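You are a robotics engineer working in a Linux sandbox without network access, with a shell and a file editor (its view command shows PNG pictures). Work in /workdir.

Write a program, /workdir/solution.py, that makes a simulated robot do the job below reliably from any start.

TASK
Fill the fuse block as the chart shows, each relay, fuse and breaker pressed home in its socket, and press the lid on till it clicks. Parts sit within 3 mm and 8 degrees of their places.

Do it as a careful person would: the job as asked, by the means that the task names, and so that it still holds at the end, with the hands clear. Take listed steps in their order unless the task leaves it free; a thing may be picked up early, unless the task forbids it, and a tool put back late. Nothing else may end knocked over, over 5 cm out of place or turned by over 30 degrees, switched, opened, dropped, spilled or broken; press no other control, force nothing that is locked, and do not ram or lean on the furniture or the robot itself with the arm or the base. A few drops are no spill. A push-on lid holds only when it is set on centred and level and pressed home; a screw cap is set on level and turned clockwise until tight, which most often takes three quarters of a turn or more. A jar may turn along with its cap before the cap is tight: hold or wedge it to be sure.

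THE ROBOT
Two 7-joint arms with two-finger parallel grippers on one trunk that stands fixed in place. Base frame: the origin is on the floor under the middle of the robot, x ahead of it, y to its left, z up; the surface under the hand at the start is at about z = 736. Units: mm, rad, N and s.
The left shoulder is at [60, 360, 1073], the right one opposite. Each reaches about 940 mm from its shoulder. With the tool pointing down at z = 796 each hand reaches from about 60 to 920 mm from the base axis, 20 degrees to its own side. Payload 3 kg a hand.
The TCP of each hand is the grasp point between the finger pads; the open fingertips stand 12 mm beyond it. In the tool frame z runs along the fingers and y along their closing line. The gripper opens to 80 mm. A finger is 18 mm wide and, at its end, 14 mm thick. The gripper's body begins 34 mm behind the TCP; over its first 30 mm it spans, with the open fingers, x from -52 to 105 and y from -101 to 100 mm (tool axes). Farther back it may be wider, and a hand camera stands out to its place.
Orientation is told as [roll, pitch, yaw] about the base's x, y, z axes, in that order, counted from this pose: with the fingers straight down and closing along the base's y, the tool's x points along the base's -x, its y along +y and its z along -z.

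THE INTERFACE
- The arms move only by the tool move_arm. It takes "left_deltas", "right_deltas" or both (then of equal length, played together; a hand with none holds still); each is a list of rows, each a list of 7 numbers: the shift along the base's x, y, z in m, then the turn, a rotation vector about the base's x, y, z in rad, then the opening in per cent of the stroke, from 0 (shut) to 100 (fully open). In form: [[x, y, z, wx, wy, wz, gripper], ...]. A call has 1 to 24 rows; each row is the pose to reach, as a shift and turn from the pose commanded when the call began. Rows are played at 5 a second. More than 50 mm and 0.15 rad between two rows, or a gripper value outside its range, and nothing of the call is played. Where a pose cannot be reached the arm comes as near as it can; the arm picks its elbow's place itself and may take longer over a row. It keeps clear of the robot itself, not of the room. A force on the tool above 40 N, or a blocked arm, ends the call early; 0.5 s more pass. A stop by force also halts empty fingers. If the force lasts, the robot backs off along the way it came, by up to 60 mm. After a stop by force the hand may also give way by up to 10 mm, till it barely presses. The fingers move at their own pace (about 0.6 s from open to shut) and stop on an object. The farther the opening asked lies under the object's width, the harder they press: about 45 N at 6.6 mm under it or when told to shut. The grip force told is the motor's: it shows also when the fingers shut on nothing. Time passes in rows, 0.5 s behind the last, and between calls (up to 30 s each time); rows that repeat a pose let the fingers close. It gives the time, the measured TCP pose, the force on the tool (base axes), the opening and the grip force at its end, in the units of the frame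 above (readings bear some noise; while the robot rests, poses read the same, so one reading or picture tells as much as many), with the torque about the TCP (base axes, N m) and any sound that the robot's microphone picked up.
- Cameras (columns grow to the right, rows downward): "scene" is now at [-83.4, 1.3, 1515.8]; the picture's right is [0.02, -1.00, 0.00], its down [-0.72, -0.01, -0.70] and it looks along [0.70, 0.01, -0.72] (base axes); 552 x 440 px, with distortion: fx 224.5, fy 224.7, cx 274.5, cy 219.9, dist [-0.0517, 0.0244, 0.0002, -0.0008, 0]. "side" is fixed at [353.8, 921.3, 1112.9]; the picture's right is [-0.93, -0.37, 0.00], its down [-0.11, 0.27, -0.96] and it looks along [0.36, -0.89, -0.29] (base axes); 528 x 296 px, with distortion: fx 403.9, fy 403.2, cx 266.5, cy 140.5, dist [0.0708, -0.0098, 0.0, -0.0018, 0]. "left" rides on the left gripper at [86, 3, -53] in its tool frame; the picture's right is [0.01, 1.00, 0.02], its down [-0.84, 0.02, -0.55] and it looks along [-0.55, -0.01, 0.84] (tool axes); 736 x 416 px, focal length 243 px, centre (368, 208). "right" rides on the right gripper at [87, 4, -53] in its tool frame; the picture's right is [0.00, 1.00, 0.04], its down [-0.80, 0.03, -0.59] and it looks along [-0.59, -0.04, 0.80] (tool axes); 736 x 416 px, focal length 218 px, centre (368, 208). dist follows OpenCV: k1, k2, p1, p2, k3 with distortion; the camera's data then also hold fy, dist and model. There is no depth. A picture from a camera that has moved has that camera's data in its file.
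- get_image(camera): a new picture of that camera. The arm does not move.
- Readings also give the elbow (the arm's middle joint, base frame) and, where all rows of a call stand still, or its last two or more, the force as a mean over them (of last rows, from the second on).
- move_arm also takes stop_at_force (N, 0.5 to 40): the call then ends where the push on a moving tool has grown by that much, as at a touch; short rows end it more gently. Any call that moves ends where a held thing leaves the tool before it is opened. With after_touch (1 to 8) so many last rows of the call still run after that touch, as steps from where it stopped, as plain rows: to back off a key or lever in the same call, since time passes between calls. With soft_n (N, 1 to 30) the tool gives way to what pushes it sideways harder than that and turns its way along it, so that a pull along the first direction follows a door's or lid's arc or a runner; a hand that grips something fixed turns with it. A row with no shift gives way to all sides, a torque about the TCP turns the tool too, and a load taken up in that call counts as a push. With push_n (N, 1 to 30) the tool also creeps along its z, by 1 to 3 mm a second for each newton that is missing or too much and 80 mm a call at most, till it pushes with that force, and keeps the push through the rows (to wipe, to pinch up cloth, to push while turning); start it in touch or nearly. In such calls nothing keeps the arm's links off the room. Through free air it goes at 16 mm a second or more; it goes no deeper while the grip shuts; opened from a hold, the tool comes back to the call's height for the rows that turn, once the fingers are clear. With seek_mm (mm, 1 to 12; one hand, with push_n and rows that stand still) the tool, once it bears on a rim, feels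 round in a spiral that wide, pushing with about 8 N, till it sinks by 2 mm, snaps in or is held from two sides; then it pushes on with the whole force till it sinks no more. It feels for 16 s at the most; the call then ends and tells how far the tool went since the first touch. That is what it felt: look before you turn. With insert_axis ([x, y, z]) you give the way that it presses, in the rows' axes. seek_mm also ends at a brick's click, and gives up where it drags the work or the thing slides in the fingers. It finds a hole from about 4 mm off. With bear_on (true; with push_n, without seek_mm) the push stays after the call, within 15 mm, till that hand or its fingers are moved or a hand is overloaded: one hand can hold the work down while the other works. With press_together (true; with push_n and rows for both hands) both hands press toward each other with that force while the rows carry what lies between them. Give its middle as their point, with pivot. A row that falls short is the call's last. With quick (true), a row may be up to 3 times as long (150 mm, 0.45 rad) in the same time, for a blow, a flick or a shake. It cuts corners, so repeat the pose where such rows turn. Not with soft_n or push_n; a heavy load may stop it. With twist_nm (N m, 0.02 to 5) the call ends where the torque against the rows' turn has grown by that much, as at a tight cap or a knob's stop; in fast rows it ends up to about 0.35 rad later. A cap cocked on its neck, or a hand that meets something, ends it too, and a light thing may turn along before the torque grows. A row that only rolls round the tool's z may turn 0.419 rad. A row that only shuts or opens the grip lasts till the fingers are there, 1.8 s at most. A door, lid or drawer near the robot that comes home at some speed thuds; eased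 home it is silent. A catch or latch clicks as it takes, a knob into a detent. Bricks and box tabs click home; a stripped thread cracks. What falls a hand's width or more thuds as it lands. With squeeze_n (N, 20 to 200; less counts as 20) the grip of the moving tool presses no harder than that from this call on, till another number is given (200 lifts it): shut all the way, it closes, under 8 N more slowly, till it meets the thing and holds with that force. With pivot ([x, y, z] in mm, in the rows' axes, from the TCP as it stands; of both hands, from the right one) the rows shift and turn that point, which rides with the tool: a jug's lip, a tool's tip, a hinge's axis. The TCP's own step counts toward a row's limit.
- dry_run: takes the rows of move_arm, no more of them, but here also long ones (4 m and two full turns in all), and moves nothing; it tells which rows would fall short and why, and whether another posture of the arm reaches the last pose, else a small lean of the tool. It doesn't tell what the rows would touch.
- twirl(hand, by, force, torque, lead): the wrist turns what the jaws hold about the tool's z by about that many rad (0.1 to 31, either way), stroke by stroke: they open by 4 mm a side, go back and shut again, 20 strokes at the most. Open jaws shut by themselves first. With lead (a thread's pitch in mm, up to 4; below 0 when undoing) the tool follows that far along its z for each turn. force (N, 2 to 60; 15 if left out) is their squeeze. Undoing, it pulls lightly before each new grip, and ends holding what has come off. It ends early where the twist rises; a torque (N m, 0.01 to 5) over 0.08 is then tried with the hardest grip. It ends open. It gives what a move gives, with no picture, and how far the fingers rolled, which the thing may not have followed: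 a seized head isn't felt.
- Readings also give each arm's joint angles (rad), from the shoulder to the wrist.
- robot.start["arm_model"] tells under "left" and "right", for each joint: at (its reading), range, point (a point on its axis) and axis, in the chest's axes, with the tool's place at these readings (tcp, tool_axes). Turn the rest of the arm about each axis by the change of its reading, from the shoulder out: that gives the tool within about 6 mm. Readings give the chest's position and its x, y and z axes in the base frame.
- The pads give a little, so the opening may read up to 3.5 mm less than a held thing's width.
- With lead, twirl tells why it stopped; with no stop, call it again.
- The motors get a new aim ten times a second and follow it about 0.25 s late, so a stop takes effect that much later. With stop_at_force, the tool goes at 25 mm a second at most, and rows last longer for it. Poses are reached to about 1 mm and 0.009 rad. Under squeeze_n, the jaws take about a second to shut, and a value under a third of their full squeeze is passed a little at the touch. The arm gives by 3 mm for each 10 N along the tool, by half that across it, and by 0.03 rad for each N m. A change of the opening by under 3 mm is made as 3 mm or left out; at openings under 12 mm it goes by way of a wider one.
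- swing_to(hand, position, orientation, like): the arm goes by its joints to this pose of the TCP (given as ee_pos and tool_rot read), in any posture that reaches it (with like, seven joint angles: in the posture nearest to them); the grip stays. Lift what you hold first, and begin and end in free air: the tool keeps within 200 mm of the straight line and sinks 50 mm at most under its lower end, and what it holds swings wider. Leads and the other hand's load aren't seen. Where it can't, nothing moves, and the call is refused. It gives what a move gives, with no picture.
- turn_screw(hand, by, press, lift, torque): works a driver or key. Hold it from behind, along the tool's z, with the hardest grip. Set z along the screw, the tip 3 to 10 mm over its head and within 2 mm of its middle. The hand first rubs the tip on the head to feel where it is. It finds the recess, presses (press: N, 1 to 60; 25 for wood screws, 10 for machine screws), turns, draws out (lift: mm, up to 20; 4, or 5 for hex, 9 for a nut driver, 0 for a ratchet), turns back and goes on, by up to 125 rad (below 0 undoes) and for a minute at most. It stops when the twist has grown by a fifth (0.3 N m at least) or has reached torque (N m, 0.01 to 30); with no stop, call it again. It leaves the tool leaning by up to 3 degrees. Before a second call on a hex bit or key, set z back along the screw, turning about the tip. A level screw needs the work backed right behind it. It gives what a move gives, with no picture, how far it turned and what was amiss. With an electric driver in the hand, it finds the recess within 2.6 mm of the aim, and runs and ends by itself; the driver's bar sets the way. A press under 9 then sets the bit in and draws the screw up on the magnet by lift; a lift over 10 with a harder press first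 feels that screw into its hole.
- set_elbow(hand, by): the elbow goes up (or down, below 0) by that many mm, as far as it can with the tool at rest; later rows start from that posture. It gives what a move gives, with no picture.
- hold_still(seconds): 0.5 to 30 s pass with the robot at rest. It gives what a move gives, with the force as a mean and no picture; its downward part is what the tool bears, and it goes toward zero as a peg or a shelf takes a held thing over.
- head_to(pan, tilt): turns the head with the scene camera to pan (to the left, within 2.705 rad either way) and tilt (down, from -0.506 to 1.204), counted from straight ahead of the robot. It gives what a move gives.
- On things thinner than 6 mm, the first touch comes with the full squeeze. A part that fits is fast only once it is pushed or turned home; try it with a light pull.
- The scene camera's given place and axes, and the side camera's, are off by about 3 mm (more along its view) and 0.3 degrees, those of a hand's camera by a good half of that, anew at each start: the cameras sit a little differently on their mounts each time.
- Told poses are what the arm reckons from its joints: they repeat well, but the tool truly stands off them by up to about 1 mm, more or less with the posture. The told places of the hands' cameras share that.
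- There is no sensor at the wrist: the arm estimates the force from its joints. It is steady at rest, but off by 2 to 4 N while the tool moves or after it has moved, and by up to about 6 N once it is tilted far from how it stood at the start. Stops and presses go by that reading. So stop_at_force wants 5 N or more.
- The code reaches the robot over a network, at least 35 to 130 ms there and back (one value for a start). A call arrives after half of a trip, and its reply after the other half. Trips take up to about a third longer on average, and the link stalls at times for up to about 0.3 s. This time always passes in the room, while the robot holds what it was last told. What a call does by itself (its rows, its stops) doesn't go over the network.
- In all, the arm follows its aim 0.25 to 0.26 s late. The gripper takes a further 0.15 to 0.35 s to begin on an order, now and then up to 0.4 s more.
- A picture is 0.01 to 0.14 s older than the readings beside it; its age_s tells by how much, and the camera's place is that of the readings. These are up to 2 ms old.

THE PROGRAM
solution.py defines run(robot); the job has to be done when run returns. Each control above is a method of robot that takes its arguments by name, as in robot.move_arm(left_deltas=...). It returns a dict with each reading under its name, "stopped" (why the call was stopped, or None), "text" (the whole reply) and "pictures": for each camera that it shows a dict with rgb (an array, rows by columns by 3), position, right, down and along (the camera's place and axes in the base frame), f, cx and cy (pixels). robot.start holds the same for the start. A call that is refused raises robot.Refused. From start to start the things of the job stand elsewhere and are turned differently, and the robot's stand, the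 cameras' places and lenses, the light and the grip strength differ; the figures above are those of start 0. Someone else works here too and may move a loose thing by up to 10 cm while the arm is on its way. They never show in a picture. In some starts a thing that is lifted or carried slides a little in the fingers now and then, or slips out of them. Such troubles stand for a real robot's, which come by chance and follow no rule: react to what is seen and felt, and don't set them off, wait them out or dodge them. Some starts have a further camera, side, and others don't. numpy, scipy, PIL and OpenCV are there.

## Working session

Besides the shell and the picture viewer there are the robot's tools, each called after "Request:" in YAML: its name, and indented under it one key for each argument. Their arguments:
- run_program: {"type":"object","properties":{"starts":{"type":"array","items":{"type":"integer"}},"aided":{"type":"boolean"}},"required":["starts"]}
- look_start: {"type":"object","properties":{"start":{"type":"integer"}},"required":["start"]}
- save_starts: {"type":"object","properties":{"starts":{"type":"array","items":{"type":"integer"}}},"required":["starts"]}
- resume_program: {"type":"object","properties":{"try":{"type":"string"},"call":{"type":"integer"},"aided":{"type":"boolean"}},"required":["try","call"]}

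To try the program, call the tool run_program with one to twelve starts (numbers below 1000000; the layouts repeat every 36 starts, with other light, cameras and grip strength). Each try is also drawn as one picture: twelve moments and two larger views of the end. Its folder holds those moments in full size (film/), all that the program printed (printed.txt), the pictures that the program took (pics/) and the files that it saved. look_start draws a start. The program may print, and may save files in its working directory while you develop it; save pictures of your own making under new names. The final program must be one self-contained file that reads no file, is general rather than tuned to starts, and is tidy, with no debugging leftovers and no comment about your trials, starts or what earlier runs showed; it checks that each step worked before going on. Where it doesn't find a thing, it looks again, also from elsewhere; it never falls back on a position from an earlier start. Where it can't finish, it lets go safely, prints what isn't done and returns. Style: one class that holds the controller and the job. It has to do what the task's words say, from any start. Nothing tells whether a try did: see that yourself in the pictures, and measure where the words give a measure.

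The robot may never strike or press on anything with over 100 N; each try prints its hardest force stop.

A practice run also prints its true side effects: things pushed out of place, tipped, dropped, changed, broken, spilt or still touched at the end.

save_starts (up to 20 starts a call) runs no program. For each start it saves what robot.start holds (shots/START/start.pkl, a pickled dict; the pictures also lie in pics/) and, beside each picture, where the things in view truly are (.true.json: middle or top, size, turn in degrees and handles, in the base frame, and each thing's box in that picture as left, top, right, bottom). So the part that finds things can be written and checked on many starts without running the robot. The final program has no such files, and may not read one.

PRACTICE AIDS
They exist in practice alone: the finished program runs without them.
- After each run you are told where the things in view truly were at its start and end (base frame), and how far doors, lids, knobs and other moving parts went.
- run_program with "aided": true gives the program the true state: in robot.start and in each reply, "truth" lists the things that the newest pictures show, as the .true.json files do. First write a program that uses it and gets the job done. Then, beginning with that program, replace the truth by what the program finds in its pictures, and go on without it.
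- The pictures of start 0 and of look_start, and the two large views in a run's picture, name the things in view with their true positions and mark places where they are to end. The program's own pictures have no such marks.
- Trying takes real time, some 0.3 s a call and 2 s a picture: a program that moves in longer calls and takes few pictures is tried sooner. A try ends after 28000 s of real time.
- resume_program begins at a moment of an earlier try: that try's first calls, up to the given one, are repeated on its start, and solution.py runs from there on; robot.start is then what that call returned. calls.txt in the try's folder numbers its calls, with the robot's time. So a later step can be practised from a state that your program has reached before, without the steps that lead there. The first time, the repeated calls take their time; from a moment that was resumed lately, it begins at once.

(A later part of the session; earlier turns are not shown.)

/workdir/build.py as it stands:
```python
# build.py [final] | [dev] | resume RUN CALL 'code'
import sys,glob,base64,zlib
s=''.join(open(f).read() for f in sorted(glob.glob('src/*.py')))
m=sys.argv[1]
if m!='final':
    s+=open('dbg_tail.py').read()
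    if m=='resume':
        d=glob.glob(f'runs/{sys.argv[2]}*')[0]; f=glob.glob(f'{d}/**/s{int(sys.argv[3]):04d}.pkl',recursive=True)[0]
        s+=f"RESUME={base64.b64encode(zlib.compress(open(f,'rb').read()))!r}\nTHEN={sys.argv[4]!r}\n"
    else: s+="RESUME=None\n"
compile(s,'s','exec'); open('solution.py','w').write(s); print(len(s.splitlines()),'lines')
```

```bash
cd /workdir && cat src/50_look.py src/60_act.py
```

```text
    # ------------------------------------------------------------------ looking

    def make_view(self, hand, picture):
        told = shift(*picture["position"])
        told[:3, :3] = np.transpose([picture["right"], picture["down"], picture["along"]])
        view = Record(hand=hand, told=told, focal=picture["f"], rgb=picture["rgb"],
                      centre=np.array([picture["cx"], picture["cy"]]) - 0.5,
                      grey=picture["rgb"].mean(2, dtype=np.float32))
        self.correct(view)
        fingers = project(view, place(self.pose(hand) @ shift(9, 0, FINGERTIP)))
        view.limit = np.array([view.grey.shape[1], fingers[1]]) - 8
        if self.neutral:
            develop(view, self.neutral[hand])
        return view

    def correct(self, view):
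        view.camera = shift(*self.arm_offset[view.hand]) @ view.told @ self.mount_error[view.hand]

    def picture(self, hand):
        return self.make_view(hand, self.robot.get_image(camera=hand)["pictures"][hand])

    def look(self, hand, target, distance, yaw=None, pitch=0.0, apart_from=None):
        """A view of a point from as steeply above it as the arm allows.

        The tool keeps near the given yaw and pitch, and the camera apart from another view's.
        """
        rings = [turn(z=np.arange(12) * 30 * DEG) @ turn(y=slant * DEG) for slant in (15, 30, 45, 60)]
        directions = np.vstack([UP, *[ring[:, :3, 2] for ring in rings]])
        eyes = target + distance * directions
        around = target + np.array([(0, 0, 0), (9, 9, 0), (9, -9, 0), (-9, 9, 0), (-9, -9, 0)])
        costs = np.arccos(directions[:, 2]) + 3 * hidden(eyes[:, None], around, self.solids()).mean(1)
        if apart_from:
            costs += 4 * np.maximum(0, 0.5 - length(directions - unit(place(apart_from.camera) - target)))

        which, yaws, pitches, leans = grid(
            range(len(eyes)), np.arange(-180, 180, 20) * DEG, (-0.35, 0, 0.35), (0, 0.45))
        bearing = heading(target - self.shoulder(hand))
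        tools = turn(leans * np.sin(bearing), -leans * np.cos(bearing)) @ facing(yaws, pitches)
        cameras = tools @ self.mount[hand]
        tools = shift(*(eyes[which] - place(cameras)).T) @ tools
        sight = -(directions[which, None] @ cameras[:, :3, :3])[:, 0]
        off_centre = sight[:, :2] / np.maximum(sight[:, 2:], 0.01) - (0, -0.25)
        framed = (np.abs(off_centre) < (0.45, 0.27)).all(1)
        costs = costs[which] + 0.3 * leans + 0.3 * length(off_centre) + 0.15 * np.abs(pitches - pitch)
        if yaw is not None:
            costs += 2 * (1 - np.cos(yaws - yaw)) + 2 * np.abs(pitches - pitch)
        self.go(hand, tools[framed], costs[framed])
        return self.picture(hand)

    def calibrate(self, views):
        """Fit the block's pose and size, the cameras' mounts and the offset between the arms."""
        guesses = [find_print(view) for view in views]
        sightings = [sight_sockets(view, guess.pose, guess.scale)
                     for view, guess in zip(views, guesses)]
        rough = guesses[np.argmax([len(places) for places, _ in sightings])]
        spread = np.r_[[30] * 3, 0.1, 0.1, [1.5] * 3, ([2] * 3 + [0.004] * 3) * 2]

        def residuals(unknowns):
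            values = unknowns * spread
            self.scale = rough.scale + values[4]
            self.ground = (rough.pose @ shift(*values[:3] - BLOCK_HEIGHT * UP) @ turn(z=values[3]))
            for hand, error in zip(HANDS, values[8:].reshape(2, 6)):
                self.arm_offset[hand] = SIDE[hand] * values[5:8] / 2
                self.mount_error[hand] = shift(*error[:3]) @ turn(*error[3:])
            errors = [0.5 * unknowns]
            for view, (places, pixels) in zip(views, sightings):
                self.correct(view)
                errors.append(project(view, apply(self.block_top(), self.scale * places)) - pixels)
            return np.concatenate(errors, axis=None)

        for _ in range(2):
            solution = least_squares(residuals, np.zeros(len(spread)), loss="soft_l1", f_scale=0.5)
            errors = residuals(solution.x)[len(spread):]
            sightings = [sight_sockets(view, self.block_top(), self.scale) for view in views]
        if len(errors) < 8 * len(views) or np.median(np.abs(errors)) > 0.6:
            raise RuntimeError("the views of the block do not agree")
        for hand in HANDS:
            tops = [flatten(view, view.rgb, self.block_top(), *lattice(55, 85, 5))
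                    for view in views if view.hand == hand]
            self.neutral[hand] = np.median(tops, (0, 1, 2))
        for view in views:
            develop(view, self.neutral[view.hand])

    def block_top(self):
        return self.ground @ shift(z=self.scale * BLOCK_HEIGHT)

    def find_holder(self, side, views):
        shape = make_shape([stretch(self.scale) @ HOLDER_BOXES[side]], GREY, 22)
        x, y, yaw = grid(np.arange(-150, 100, 8), np.arange(190, 380, 8), np.arange(-12, 13, 4) * DEG)
        views = self.clearest(views, place(self.ground @ shift(0, 270 * SIDE[side], 50)), 4) or views
        return fit(shape, self.ground @ shift(x, SIDE[side] * y) @ turn(z=yaw), views, 2 * LEVEL)

    def find_lid(self, views):
        """The best match of the lid at the largest black patches over the table."""
        shape, pitch = make_lid(self.scale), 10
        points = top_points(self.ground @ WORK_AREA, pitch) + 2 * shape.half[2] * UP
        weights = np.array([clarity(view, points - 5 * UP, self.fixtures) for view in views])
        black = [sample(view.paints[BLACK], project(view, points)) for view in views]
        black = ndimage.gaussian_filter((weights * black).sum(0) / (weights.sum(0) + 0.05), 4)
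        matches = []
        for _ in range(3):
            spot = points.reshape(-1, 3)[black.argmax()]
            black[length(points - spot) < 80] = 0
            guesses = resting_poses(shape, spot - 2 * shape.half[2] * UP, 48, 8, ATTITUDES[:1])
            matches.append(fit(shape, guesses, self.clearest(views, spot + 20 * UP, 3) or views, 2 * LEVEL))
            if matches[-1].score > 0.45:
                break
        return best_of(matches)

    def look_twice(self, target, distance):
        """Views of a point from two sides, by the nearer hand while the other keeps away."""
        hand, other = self.nearest_hands(target)
        self.park(other)
        first = self.look(hand, target, distance)
        return [first, self.look(hand, target, distance, apart_from=first)]

    def inspect_lid(self):
        """Look closely at the lid, and farther around if it is not where it was."""
        target = place(self.lids[0].pose) + 25 * UP
        for distance in (240, 330, 280):
            views = self.look_twice(target, distance)
            self.lids = []
            self.lids = [self.find_lid(views)]
            moved = length((place(self.lids[0].pose) - target)[:2])
            if self.lids[0].score > 0.35 and moved < 40:
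                return True
            if moved < 250:
                target = place(self.lids[0].pose) + 25 * UP
        return False

    def inspect(self, target, distance, radius):
        """Note the loose parts round a place anew. Returns them, the nearest first."""
        found = self.find_parts(self.look_twice(target, distance), target, radius)
        self.parts = found + [part for part in self.parts if length(place(part.pose) - target) > 15
                              and body_gap(part, boxes_of(found)) > -3]
        return sorted(found, key=lambda part: length(place(part.pose) - target))

    def survey(self, distance, offset):
        """Look over the whole work area and note the holders, the lid and all loose parts."""
        views, self.spare_views = self.spare_views, []
        ahead = heading(self.ground[:, 0])
        for hand in HANDS:
            self.park(OTHER[hand])
            for x, y, yaw in ((-210, 130, 0), (-160, 400, 0), (120, 400, 0), (-30, 135, 0),
                              (140, 130, np.pi)):
                target = place(self.ground @ shift(x, SIDE[hand] * (y + offset), 8))
                views.append(self.look(hand, target, distance, ahead + yaw, 0.35))
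        if not self.surfaces:
            matches = [self.find_holder(side, views) for side in HANDS]
            holders = boxes_of([match for match in matches if match.score > 0.2])
            self.surfaces = [self.ground @ WORK_AREA, self.fixtures[0], *holders]
            self.fixtures = np.concatenate([self.fixtures, holders])
        self.lids = []
        self.lids = [self.find_lid(views)]
        self.parts = self.find_parts(views, place(self.ground), np.inf)

    def clearest(self, views, point, count):
        solids = self.solids()
        shares = np.array([clarity(view, point[None], solids)[0] for view in views])
        return [views[index] for index in np.argsort(-shares)[:count] if shares[index] > 0]

    def identify(self, spot, views, slotted):
        """The best matches of each kind of part at a spot on a surface, which may have slots."""
        shapes = {socket.shape.name: socket.shape for socket in self.sockets}.values()
        around = place(shift(*spot) @ shift(*grid((-8, 0, 8), (-8, 0, 8), [6])))[None]
        paints = np.mean([[sample(paint, project(view, around)) for paint in view.paints]
                          for view in views], 0).max((1, 2))
        matches = []
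        for shape in [shape for shape in shapes if paints[shape.paint] >= 0.4 * paints.max()]:
            guesses = resting_poses(shape, spot, 12, 4, ATTITUDES[:3] if slotted else ATTITUDES)
            guesses[:, 0, 2, 3] -= shape.travel * slotted
            guesses[:, 1] = guesses[:, 1] @ turn(y=shape.lean)
            matches.append(fit(shape, guesses, views, LEVEL))
        best = best_of(matches).score
        if best < 0.55 and len(views) > 1:
            tilts = (-0.35, 0, 0.35)
            roll, pitch, yaw, rise = grid(tilts, tilts, np.arange(4) * np.pi / 2, (2, 6, 10))
            for level in [match for match in matches if match.score > best - 0.15]:
                guesses = turn(roll, pitch) @ turn(z=yaw) @ level.pose
                guesses[:, :3, 3] = place(level.pose) + rise[:, None] * UP
                matches.append(fit(level.shape, guesses, views, FREE))
                matches[-1].score -= 0.1
        for part in matches:
            inside = part.shape.points[len(part.shape.steps):][:8]
            part.tint = tint_at(views, apply(part.pose, inside))
        return matches

    def find_parts(self, views, centre, radius):
        """The loose parts that the views show near a point."""
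        solids = self.solids()
        matches = []
        for index, surface in enumerate(self.surfaces):
            points = top_points(surface, 3) + 3 * UP
            near = length((points - centre)[..., :2]) < radius
            if not near.any():
                continue
            odd = oddness(views, points, solids)
            unexplained = ndimage.gaussian_filter(odd, 1.3) * near
            while unexplained.max() > 0.55:
                oddest = (unexplained + 0.01 * ndimage.uniform_filter(odd, 9)).argmax()
                spot = points.reshape(-1, 3)[oddest]
                unexplained[length(points - spot) < 15] = 0
                clearest = self.clearest(views, spot, 3) or views[:1]
                likely = [part for part in self.identify(spot - 3 * UP, clearest, index > 0)
                          if part.score > 0.3 and body_gap(part, solids) > -7
                          and np.sum(odd[covered(points, boxes_of([part])[:1])] - 0.6) > 0]
                if likely:
                    matches.append(best_of(likely))
                    explained = covered(points, boxes_of(matches[-1:]))
                    unexplained[ndimage.binary_dilation(explained, iterations=3)] = 0
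        parts = []
        for part in sorted(matches, key=lambda match: -match.score):
            if body_gap(part, boxes_of(parts)) > -4:
                parts.append(part)
        return parts

    # ------------------------------------------------------------------ handling things

    def take(self, hand, shape, pose, width):
        """Shut the fingers on a thing, which they centre and square. Returns whether it is there."""
        self.move(hand, opening=0)
        if abs(self.opening(hand) - width) > 3.5:
            return False
        inside = inverse(self.pose(hand)) @ pose
        across = inside[:3, np.abs(inside[1, :3]).argmax()]
        squared = turn(*np.cross(across * np.sign(across[1]), (0, 1, 0))) @ inside
        squared[:3, 3] = place(inside) * (1, 0, 1)
        self.held[hand] = Record(shape=shape, pose=squared, width=width)
        return True

    def release(self, hand, play):
        self.held[hand] = None
        self.move(hand, opening=self.opening(hand) + play)

    def pick(self, thing, way):
        hand = way.hand
        self.park(OTHER[hand])
        self.travel(hand, shift(z=HOVER) @ way.goal, way.joints)
        if self.move(hand, shift(z=50) @ way.goal, way.width + way.play, step=15):
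            self.move(hand, way.goal, step=4, stop_at_force=12)
        taken = (length(place(self.pose(hand)) - place(way.goal)) < 3
                 and self.take(hand, thing.shape, thing.pose, way.width))
        if taken and not self.move(hand, shift(z=20) @ way.goal, step=5, stop_at_force=15):
            self.check_grip(hand)
            taken = self.strain(hand, STEADY_PULL, 50,
                                lambda: self.pose(hand)[2, 3] > way.goal[2, 3] + 22)
        if not taken:
            self.release(hand, max(way.width + way.play - self.opening(hand), 4))
            self.rise(hand)
            raise RuntimeError(f"the {hand} hand did not get hold of the {thing.shape.name}")
        self.move(hand, shift(z=HOVER) @ way.goal, step=20)
        self.check_grip(hand)

    def lay_down(self, hand, socket):
        held = self.held[hand]
        way = self.plan_laying(hand, socket)
        if not way:
            raise RuntimeError(f"there is no free spot for the {held.shape.name}")
        self.park(OTHER[hand])
        self.carry(hand, shift(z=HOVER) @ way.goal, way.joints)
        self.move(hand, shift(z=60) @ way.goal, step=25)
        self.check_grip(hand)
        self.set_down(hand)

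    def set_down(self, hand):
        """Lower a held thing until it touches, and let go of it."""
        held = self.held[hand]
        height = lowest(self.pose(hand) @ self.body(hand)) - self.ground[2, 3]
        self.move(hand, shift(z=1 - height) @ self.pose(hand), step=3, stop_at_force=8)
        self.leave(held.shape, self.pose(hand) @ held.pose)
        self.release(hand, 16)
        self.rise(hand)

    def slide(self, thing, way):
        hand = way.hand
        self.park(OTHER[hand])
        self.travel(hand, shift(z=HOVER) @ way.goal, way.joints)
        self.move(hand, shift(z=40) @ way.goal, opening=0, step=15)
        touched = not self.move(hand, shift(z=-8) @ way.goal, step=2, stop_at_force=6)
        if not touched or self.pose(hand)[2, 3] > way.goal[2, 3] + 12:
            self.rise(hand)
            raise RuntimeError(f"the fingertips did not get onto the {thing.shape.name}")
        start = self.pose(hand)
        self.move(hand, shift(z=-2) @ start)
        self.move(hand, way.slide @ shift(z=-2) @ start, step=5, stop_at_force=15)
        self.leave(thing.shape, shift(*(place(self.pose(hand)) - place(start))[:2]) @ thing.pose)
        self.rise(hand)

    def hand_over(self, giver, grips):
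        """Pass a part to the other hand, which takes it from the top with one of the given grips."""
        taker, held = OTHER[giver], self.held[giver]
        x, z = grid(np.arange(420, 561, 20), self.ground[2, 3] + np.array([115, 135, 160]))
        offers = shift(x, 0, z) @ turn(x=-SIDE[giver] * 55 * DEG) @ facing(-SIDE[giver] * 90 * DEG)
        both = np.concatenate([self.body(giver), *[
            held.pose @ grip @ self.gripper(taker, STROKE) for grip in grips[:2]]])
        costs = 0.01 * np.abs(place(inverse(self.ground) @ offers)[:, 0] + 190) + 0.03 * z
        offer = self.choose(giver, offers, costs, both, self.clutter(), 15, np.eye(4))
        if not offer:
            raise RuntimeError("there is no room to pass a part on")
        self.carry(giver, offer.goal, offer.joints)

        part = self.pose(giver) @ held.pose
        width, before = grip_width(held.shape, grips[0]), shift(*70 * part[:3, 2])
        way = self.choose(taker, part @ grips, 0.05 * grips[:, 2, 3], self.gripper(taker, width + 12),
                          self.pose(giver) @ self.gripper(giver, held.width), -0.5, before)
        if not way:
            raise RuntimeError(f"the {held.shape.name} sits badly in the {giver} hand")
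        self.travel(taker, before @ way.goal, way.joints)
        taken = (self.move(taker, way.goal @ shift(z=-25), width + 16, step=10)
                 and self.move(taker, way.goal, step=5, stop_at_force=10)
                 and self.take(taker, held.shape, self.pose(giver) @ held.pose, width))
        leaving = giver if taken else taker
        self.release(leaving, 14)
        self.move(leaving, self.pose(leaving) @ shift(z=-100), step=15)
        self.park(leaving)
        self.check_grip(OTHER[leaving])
        if not taken:
            raise RuntimeError(f"the {taker} hand did not get the {held.shape.name} from the other")

    def strain(self, hand, force, steps, done):
        """Pull up, or below zero push down, with a steady force, yielding to forces from the side.

        Returns whether the aim was reached within so many steps. The load is taken off again.
        """
        aim, felt = place(self.pose(hand)), np.zeros(3)
        for _ in range(steps):
            step = np.clip(0.17 * (felt + force * UP), -6, 6) + 0.2 * self.chance.normal(size=3)
            if not self.move(hand, shift(*step) @ self.pose(hand), step=3, rest=2):
                return done()
            aim, felt = aim + step, np.array(self.state[hand + "_wrist_force"])
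            if done():
                break
        self.move(hand, shift(*place(self.pose(hand)) - aim) @ self.pose(hand), step=5)
        return done()

    def bear_down(self, hand):
        """Press until something snaps. Returns whether it has."""
        return self.snapped or self.strain(hand, -HARD_PUSH, 14, lambda: self.snapped)

    def tamp(self, hand, socket, goal):
        """Press on the top of a thing that sticks in its socket, with the fingers shut."""
        top = (socket.pose @ socket.shape.handle)[2, 2:].sum() + socket.shape.travel
        self.move(hand, shift(z=top + FINGERTIP + 6 - goal[2, 3]) @ goal, step=10)
        self.move(hand, opening=0)
        return self.bear_down(hand)

    def enter(self, hand, socket, goal):
        """Feel for the place where a held thing yields to a light push or sinks below the rim."""
        rim = socket.shape.travel
        for offset in np.multiply(SEARCH, 1.6 + 0.7 * (socket.tries % 3)):
            above = shift(*goal[:2, :2] @ offset, rim + 6) @ goal
            self.move(hand, shift(z=6) @ above, step=5, stop_at_force=10)
            self.move(hand, above, stop_at_force=10)
            heights = []
            for force in (TOUCH, LIGHT_PUSH):
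                self.check_grip(hand)
                self.move(hand, shift(z=-30) @ self.pose(hand), step=2, stop_at_force=force)
                if self.snapped:
                    return True
                heights.append(self.pose(hand)[2, 3] - goal[2, 3])
            self.check_grip(hand)
            if heights[1] < max(heights[0] - 2.5, rim - 3.5):
                return True
            self.rise(hand, 25)
        return False

    def press_home(self, hand, socket):
        """Set a held thing into its socket and press it until it snaps in."""
        name = socket.shape.name
        way = self.plan_seating(hand, socket, inverse(self.held[hand].pose))
        if not way:
            raise RuntimeError(f"the {name} sits badly in the {hand} hand")
        self.carry(hand, shift(z=65) @ way.goal, way.joints)
        self.snapped = False
        entered = self.enter(hand, socket, way.goal)
        socket.tries += 1
        if not entered:
            raise RuntimeError(f"the {name} does not go in")
        self.bear_down(hand)
        self.release(hand, 6)
        socket.filled = self.snapped or self.tamp(hand, socket, way.goal)
        self.rise(hand)
        if not socket.filled:
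            self.leave(socket.shape, socket.pose)
            raise RuntimeError(f"the {name} did not snap in")

    def free_hands(self, socket):
        """After a setback, lift the hands clear and put down what they hold."""
        for hand in HANDS:
            lack = self.block_top()[2, 3] + HOVER - self.pose(hand)[2, 3]
            if lack > 0 and self.pose(hand)[2, 2] < -0.8:
                self.rise(hand, lack)
        for hand in HANDS:
            self.attempt(self.check_grip, hand)
            for _ in range(3):
                if self.held[hand]:
                    self.attempt(self.lay_down, hand, socket)
            if self.held[hand]:
                self.set_down(hand)

    def advance(self, thing, socket, aside=False):
        """Bring a thing into its socket, or else (or if asked) aside, where it is easy to take."""
        self.parts = [part for part in self.parts if part is not thing]
        self.lids = [lid for lid in self.lids if lid is not thing]
        others = len(self.parts + self.lids)
        socket.grips = self.seating_grips(socket)
        try:
            way = self.plan_pick(thing, socket) or self.plan_slide(thing, socket)
            if not way:
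                raise RuntimeError(f"the {thing.shape.name} cannot be reached")
            if way.purpose == "slide":
                self.slide(thing, way)
                self.setbacks.append(place(thing.pose))
                return
            self.pick(thing, way)
            if way.purpose == "move" or aside:
                self.lay_down(way.hand, socket)
            elif way.purpose == "pass":
                self.hand_over(way.hand, socket.grips[OTHER[way.hand]])
                self.press_home(OTHER[way.hand], socket)
            else:
                self.press_home(way.hand, socket)
        except RuntimeError:
            self.setbacks.append(place(thing.pose))
            self.free_hands(socket)
            if len(self.parts + self.lids) == others:
                self.leave(thing.shape, thing.pose)
            raise
```

```bash
cd /workdir && cat src/70_job.py dbg_tail.py sb.sh ctx.sh; python build.py dev && timeout 500 python smoke.py 020_start6 300 | tail -5
```

```text
    # ------------------------------------------------------------------ the job

    def find_block(self, trial):
        """Locate the block and calibrate both hands' cameras on it."""
        views = self.first_views
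        if trial:
            self.fixtures = shift(z=ROUGH_TABLE_HEIGHT) @ [box((0, 1300), 900, (0, 280))]
            views = self.look_twice(np.array([600, 150 * (trial - 2), ROUGH_TABLE_HEIGHT]), 400)
        rough = best_of([find_print(view) for view in views])
        if rough.score < 0.35:
            raise RuntimeError("the block is not in sight")
        self.ground = rough.pose @ shift(z=-BLOCK_HEIGHT)
        self.fixtures = self.ground @ UNEXPLORED
        for hand in sorted(HANDS, key=lambda hand: -SIDE[hand] * self.pose(hand)[1, 3]):
            self.park(hand)
        views, target = [], place(rough.pose) + 30 * UP
        for hand in HANDS:
            self.park(OTHER[hand])
            bearing = heading(target - self.shoulder(hand))
            for yaw, pitch in ((-170, 0.35), (-90, 0), (70, 0), (0, 0.35), (0, -0.35)):
                self.look(hand, target, 160 + 10 * trial, bearing + SIDE[hand] * yaw * DEG, pitch)
                self.state = self.robot.hold_still(seconds=0.5)
                views.append(self.picture(hand))
        self.calibrate(views)
        self.spare_views = views
        lid = make_lid(self.scale)
        self.rim = Record(shape=lid, pose=self.block_top() @ shift(z=lid.half[2] - lid.travel),
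                          filled=False, tries=0)

    def read_chart(self, trial):
        """Find the chart behind the block and note what it shows for each socket."""
        x, y, z = grid(np.arange(-60, -300, -30), (100, 0, -100), (220, 170))
        costs = np.abs(x + 60 + 30 * trial) + np.abs(y - 100 + 60 * trial) - z
        views = []
        for hand in reversed(HANDS):
            self.park(OTHER[hand])
            poses = self.block_top() @ shift(x, SIDE[hand] * y, z) @ facing(0, -50 * DEG)
            self.go(hand, poses, costs)
            views.append(self.picture(hand))
        chart = find_chart(views, self.ground)
        if chart.score < 0.42:
            raise RuntimeError("the chart is not in sight")
        face = chart.pose @ stretch(chart.shape.scale)
        self.fixtures = np.concatenate([self.ground @ stretch(self.scale) @ BLOCK_BOXES,
                                        [face @ CHART_BOX]])
        shapes = {name: make_part(name, self.scale) for name in PARTS}
        beside_text = np.array(list(product((-5, 0, 5), (-25, 25), [0])))
        for style, x, y in SOCKETS:
            tint = tint_at(views, apply(face @ shift(CHART_ZOOM * x, CHART_ZOOM * y), beside_text))
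            shape = shapes["breaker" if style == "fuse" and length(tint) < 0.25 else style]
            seat = self.block_top() @ shift(self.scale * x, self.scale * y, shape.half[2])
            self.sockets.append(Record(shape=shape, pose=seat, tint=tint, filled=False, tries=0))

    def socket_for(self, part):
        """An empty socket that the chart gives a part, if there is one; fuses go by their hue."""
        sockets = [socket for socket in self.sockets if socket.shape is part.shape]
        if part.shape.name == "fuse":
            nearest = max(sockets, key=lambda socket: unit(socket.tint) @ part.tint)
            sockets = [socket for socket in sockets
                       if unit(socket.tint) @ unit(nearest.tint) > np.cos(10 * DEG)]
        return next((socket for socket in sockets if not socket.filled), None)

    def urgency(self, part):
        """Untroubled parts come first: the one last handled, then clear ones near the block."""
        doubt = 0 if part.score is None else 1 if part.score > 0.45 else 2
        return self.setbacks_at(part) + (doubt == 2), doubt, body_gap(part, self.fixtures[:1])

    def worth_a_look(self, part, patience):
        """Whether to go to a part: once only, if it seems to belong nowhere."""
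        wanted = part.score is None or self.socket_for(part)
        return self.setbacks_at(part) < (patience if wanted else 1)

    def fit_part(self, expected):
        """Look at a part and take it a step farther, or look around for it if it is gone."""
        spot, troubles = place(expected.pose), self.setbacks_at(expected)
        to_lid = body_gap(expected, boxes_of(self.lids))
        if troubles and to_lid < 200 and self.inspect_lid() and troubles % 2 == 0 and to_lid < 110:
            self.advance(self.lids[0], self.rim, aside=True)
        found = self.inspect(spot, 155 + 15 * (troubles % 3), 50)
        sure = [part for part in found
                if part.score > 0.48 - 0.04 * troubles and self.socket_for(part)]
        if any(part.shape is expected.shape for part in sure):
            self.advance(sure[0], self.socket_for(sure[0]))
            return
        self.setbacks.append(spot)
        if expected.score is None or expected.score > 0.48:
            self.inspect(spot, 260, 170)

    def fill_sockets(self):
        """Fit part after part; look everything over again when only troublesome ones are left."""
        surveys = 0
        for _ in range(MOST_STEPS):
            if all(socket.filled for socket in self.sockets):
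                return
            parts = [part for part in self.parts if self.worth_a_look(part, 3 * surveys)]
            if parts:
                self.attempt(self.fit_part, min(parts, key=self.urgency))
            elif surveys < len(SURVEYS):
                self.attempt(self.survey, *SURVEYS[surveys])
                surveys += 1
        raise RuntimeError("not every part could be found and fitted")

    def fit_lid(self, trial):
        if self.lids and self.inspect_lid():
            self.advance(self.lids[0], self.rim)
        else:
            self.survey(*SURVEYS[trial % len(SURVEYS)])

    def close_lid(self):
        for trial in range(12):
            self.attempt(self.fit_lid, trial)
            if self.rim.filled:
                return
        raise RuntimeError("the lid could not be put on")

    def attempt(self, step, *arguments):
        """Carry out a step. Returns whether it went well."""
        try:
            step(*arguments)
        except RuntimeError as setback:
            print(f"Setback: {setback}.")
            return False
        return True

    def run(self):
        try:
            for step in (self.find_block, self.read_chart):
                if not any(self.attempt(step, trial) for trial in range(4)):
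                    raise RuntimeError("the block and its chart could not be made out")
            self.fill_sockets()
            self.close_lid()
        except (RuntimeError, self.robot.Refused) as trouble:
            print(f"Giving up: {trouble}.")
        for hand in HANDS:
            if self.held[hand]:
                self.set_down(hand)
            self.attempt(self.park, hand)
        if self.rim and self.rim.filled:
            print("The block is filled and its lid is on.")
        else:
            missing = [socket.shape.name for socket in self.sockets if not socket.filled]
            print("Not in place:", ", ".join((missing if self.sockets else ["all parts"]) + ["lid"]))


def run(robot):
    FuseBlockJob(robot).run()


# ---- DEV ONLY
import time, pickle, traceback, base64, zlib, copy
np.set_printoptions(precision=1, suppress=True, linewidth=200)
_LOG = open('log.txt', 'w')
def log(*a): _print(*a, file=_LOG, flush=True)
class _Rec:
    def __init__(s, r, n=0):
        s.r = r; s.n = n; s.start = r.start; s.Refused = r.Refused; s.truth = r.start.get('truth', []); s.f = open('calls.pkl', 'wb')
    def __getattr__(s, name):
        def call(**k):
            s.n += 1
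            try: out = getattr(s.r, name)(**k)
            except s.r.Refused as e:
                log(f'      #{s.n} {name} REFUSED {str(e)[:300]}'); raise
            if name == 'get_image':
                s.truth = out.get('truth', [])
                for p in out['pictures'].values(): p['n'] = s.n
            slim = {a: b for a, b in out.items() if a != 'pictures'}
            slim['pictures'] = {c: {a: b for a, b in p.items() if a != 'rgb'} for c, p in (out.get('pictures') or {}).items()}
            pickle.dump((s.n, name, k, slim), s.f); s.f.flush()
            odd = {a: b for a, b in out.items() if b and not a.startswith(('left_', 'right_', 'chest', 'head')) and a not in ('t', 'text', 'pictures', 'truth') and 'joints allow' not in a and not a.startswith(('stops so', 'stopped in'))}
            h = 'left' if 'left_deltas' in k else 'right'
            if k.get('stop_at_force') in (TOUCH, LIGHT_PUSH): log(f'      #{s.n} push {h} {k["stop_at_force"]} -> {"snap" in str(out.get("heard"))}', np.array(out[h + '_ee_pos']))
            elif 'snap' in str(out.get('heard')): log(f'      #{s.n} snap at', s.force)
            elif odd: log(f'      #{s.n} {name}', str({a[-24:]: str(b).split(';')[0][-70:] for a, b in odd.items()})[:400])
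            s.force = out.get(h + '_wrist_force')
            return out
        return call
def _brief(x):
    if isinstance(x, np.ndarray): return str(place(x)) if x.shape == (4, 4) else str(x) if x.size < 8 else f'[{len(x)}]'
    if isinstance(x, Record):
        d = vars(x); o = []
        if 'shape' in d: o.append(getattr(x.shape, 'name', 'shape'))
        if 'pose' in d: o += [str(place(x.pose)), 'ax' + str(np.round(x.pose[:3, 2], 2).tolist())]
        if 'goal' in d: o += [x.hand, str(place(x.goal)), 'z' + str(np.round(x.goal[:3, 2], 2).tolist())]
        if 'slide' in d: o.append('slide' + str(place(x.slide)))
        if 'tint' in d: o.append(f'hue {heading(x.tint) / DEG:.0f}/{length(x.tint):.2f}')
        o += [f'{k}={d[k]:.2f}' if isinstance(d[k], (float, np.floating)) else f'{k}={d[k]}' for k in ('score', 'purpose', 'width', 'play', 'n') if k in d]
        return '<' + ' '.join(o) + '>'
    if isinstance(x, list): return '[' + ', '.join(map(_brief, x[:3])) + (f' +{len(x) - 3}' if len(x) > 3 else '') + ']'
    if isinstance(x, (float, np.floating)): return f'{x:.2f}'
    return str(x)[:60] if not isinstance(x, dict) else '{}'
def _true(j, shape, pose):
    c = place(pose @ shift(z=0 if shape.name == 'lid' else -shape.travel / 2))
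    T = [t for t in j.robot.truth if 'centre' in t]
    if not T: return ''
    t = min(T, key=lambda t: length(c - t['centre'])); return f"~{t['name']} d={c - t['centre']} tilt {t.get('tilt')}"
def _crop(v, shape, T):
    n = int(min(400, 3.4 * v.focal * length(shape.half) / length(place(T) - place(v.camera)) + 30)); z = 240 / n
    u = np.clip(project(v, place(T)), 0, (735, 415)); im = cv2.resize(cv2.getRectSubPix(v.rgb[:, :, ::-1].copy(), (n, n), tuple(u)), (240, 240), interpolation=cv2.INTER_CUBIC)
    m = len(shape.steps); eye = place(inverse(T) @ v.camera); P = shape.points[:m]
    vis = (((eye - P) * shape.faces[0]).sum(1) > 0) | (((eye - P) * shape.faces[1]).sum(1) > 0); vis &= shape.on_body[:m] | ~hidden(eye[None], P, shape.boxes[:1])
    for a, b in zip(*[np.clip(((project(v, apply(T, (P + s * shape.steps)[vis])) - u) * z + 119.5) * 16, -1e6, 1e6) for s in (-.25, .25)]):
        cv2.line(im, tuple(a.astype(int).tolist()), tuple(b.astype(int).tolist()), (255, 0, 255), 1, cv2.LINE_AA, 4)
    cv2.putText(im, str(getattr(v, 'n', 0)), (3, 14), 0, .5, (0, 255, 255)); return im
def _save(j, tag, views, shape, T):
    cv2.imwrite(f'o{j.robot.n:04d}_{tag}.jpg', np.hstack([_crop(v, shape, T) for v in views]))
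_depth = [0]
def _wrap(name):
    f = getattr(FuseBlockJob, name)
    def g(j, *a, **k):
        if name in ('attempt',) or name in SNAP:
            pickle.dump((j.robot.n, name, [x for x in a if not callable(x)], {x: y for x, y in vars(j).items() if x not in ('robot', 'first_views', 'state', '_views')}), open(f's{j.robot.n:04d}.pkl', 'wb'))
        pre = f"{j.state['t']:6.0f} #{j.robot.n} " + ' ' * _depth[0]
        if name in OPEN: log(pre + name, *map(_brief, [x for x in a if not callable(x)]))
        if name == 'enter':
            v = j.picture(a[0]); h = j.held[a[0]]; log('         in hand', _brief(h), _true(j, h.shape, j.pose(a[0]) @ h.pose))
        _depth[0] += 1; t = time.process_time()
        try: r = f(j, *a, **k)
        except RuntimeError as e:
            log(pre + name, 'RAISED', e); raise
        finally: _depth[0] -= 1
        if name not in OPEN or r is not None: log(pre + name, *([] if name in OPEN else map(_brief, a)), '->', _brief(r), place(j.pose(a[0])) if name == 'bear_down' else j.opening(a[0]) if name == 'take' else '', f'({time.process_time() - t:.1f}s)')
        if name == 'inspect' and r: log('        ', _true(j, r[0].shape, r[0].pose)); _save(j, 'i', j._views[-2:], r[0].shape, r[0].pose)
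        if name == 'inspect_lid': q = j.lids[0]; log('        ', _brief(q), _true(j, q.shape, q.pose)); _save(j, 'l', j._views[-2:], q.shape, q.pose)
        
        if name == 'measure_grip' and j.held[a[0]]:
            h = j.held[a[0]]; log('         in hand', _brief(h), _true(j, h.shape, j.pose(a[0]) @ h.pose)); _save(j, 'g', a[1], h.shape, j.pose(a[0]) @ h.pose)
        if name == 'survey':
            for p in j.lids + j.parts: log('         ', _brief(p))
        if name == 'calibrate': log('         ground', place(j.ground), heading(j.ground[:, 0]) / DEG, j.scale, j.arm_offset, j.neutral)
        if name == 'read_chart': log('         ', [(s.shape.name[0], round(heading(s.tint) / DEG), round(float(length(s.tint)), 2)) for s in j.sockets[7:]])
        return r
    setattr(FuseBlockJob, name, g)
OPEN = ('pick', 'hand_over', 'press_home', 'lay_down', 'slide', 'survey', 'attempt', 'find_block', 'advance', 'enter')
SNAP = ('survey',)
for _n in OPEN + ('calibrate', 'read_chart', 'find_holder', 'find_lid', 'inspect', 'inspect_lid', 'take', 'bear_down', 'tamp'):
    if hasattr(FuseBlockJob, _n): _wrap(_n)
_mv = FuseBlockJob.make_view
def _make_view(j, hand, picture):
    v = _mv(j, hand, picture); v.n = picture.get('n', 0); j._views = getattr(j, '_views', [])[-1:] + [v]; return v
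FuseBlockJob.make_view = _make_view
_print = print
_said = []
def print(*a): log('PRINT', *a); _said.append(a[0])
def run(robot):
    try:
        if RESUME:
            n, name, args, d = pickle.loads(zlib.decompress(base64.b64decode(RESUME)))
            j = FuseBlockJob.__new__(FuseBlockJob); vars(j).update(d); j.robot = _Rec(robot, n); j.state = robot.start
            if 'left_ee_pos' not in j.state: j.state = j.robot.hold_still(seconds=0.5)
            exec(THEN, globals(), dict(j=j, args=args))
        else:
            j = FuseBlockJob(_Rec(robot)); j.run()
        log('END', j.state['t']); _print(len(_said) - 1, 'setbacks;', *_said[-1:])
    except Exception:
        log(traceback.format_exc()); _print(len(_said), traceback.format_exc()[-100:])
date; for d in runs/$1*; do echo -n "== ${d#runs/} "; grep PRINT $d/log.txt | sed 's/PRINT //; s/Setback: //' | sort | uniq -c | tr -s ' ' | tr '\n' ';'; echo; done
# ctx.sh RUN pattern before after
grep -B${3:-6} -A${4:-0} "$2" runs/$1/log.txt | grep -v "RAISED\|attempt" | sed 's/ hue [^ >]*//g; s/([0-9].[0-9]s)//; s/  */ /g; s/ax\[0.0, 0.0, 1.0\]//g' | cut -c1-190
1575 lines
2 setbacks; Not in place:
```

```bash
cd /workdir && grep -c . /tmp/smoke/log.txt; grep "PRINT\|Traceback\|Error" /tmp/smoke/log.txt | head; df -h /workdir | tail -1; du -sh runs
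```

```text
366
PRINT Setback: the chart is not in sight.
PRINT Giving up: limit.
PRINT Not in place: large relay, large relay, large relay, small relay, small relay, small relay, small relay, fuse, fuse, fuse, fuse, breaker, lid
/dev/vda        252G  9.6G   72G  12% /
6.8G	runs
```

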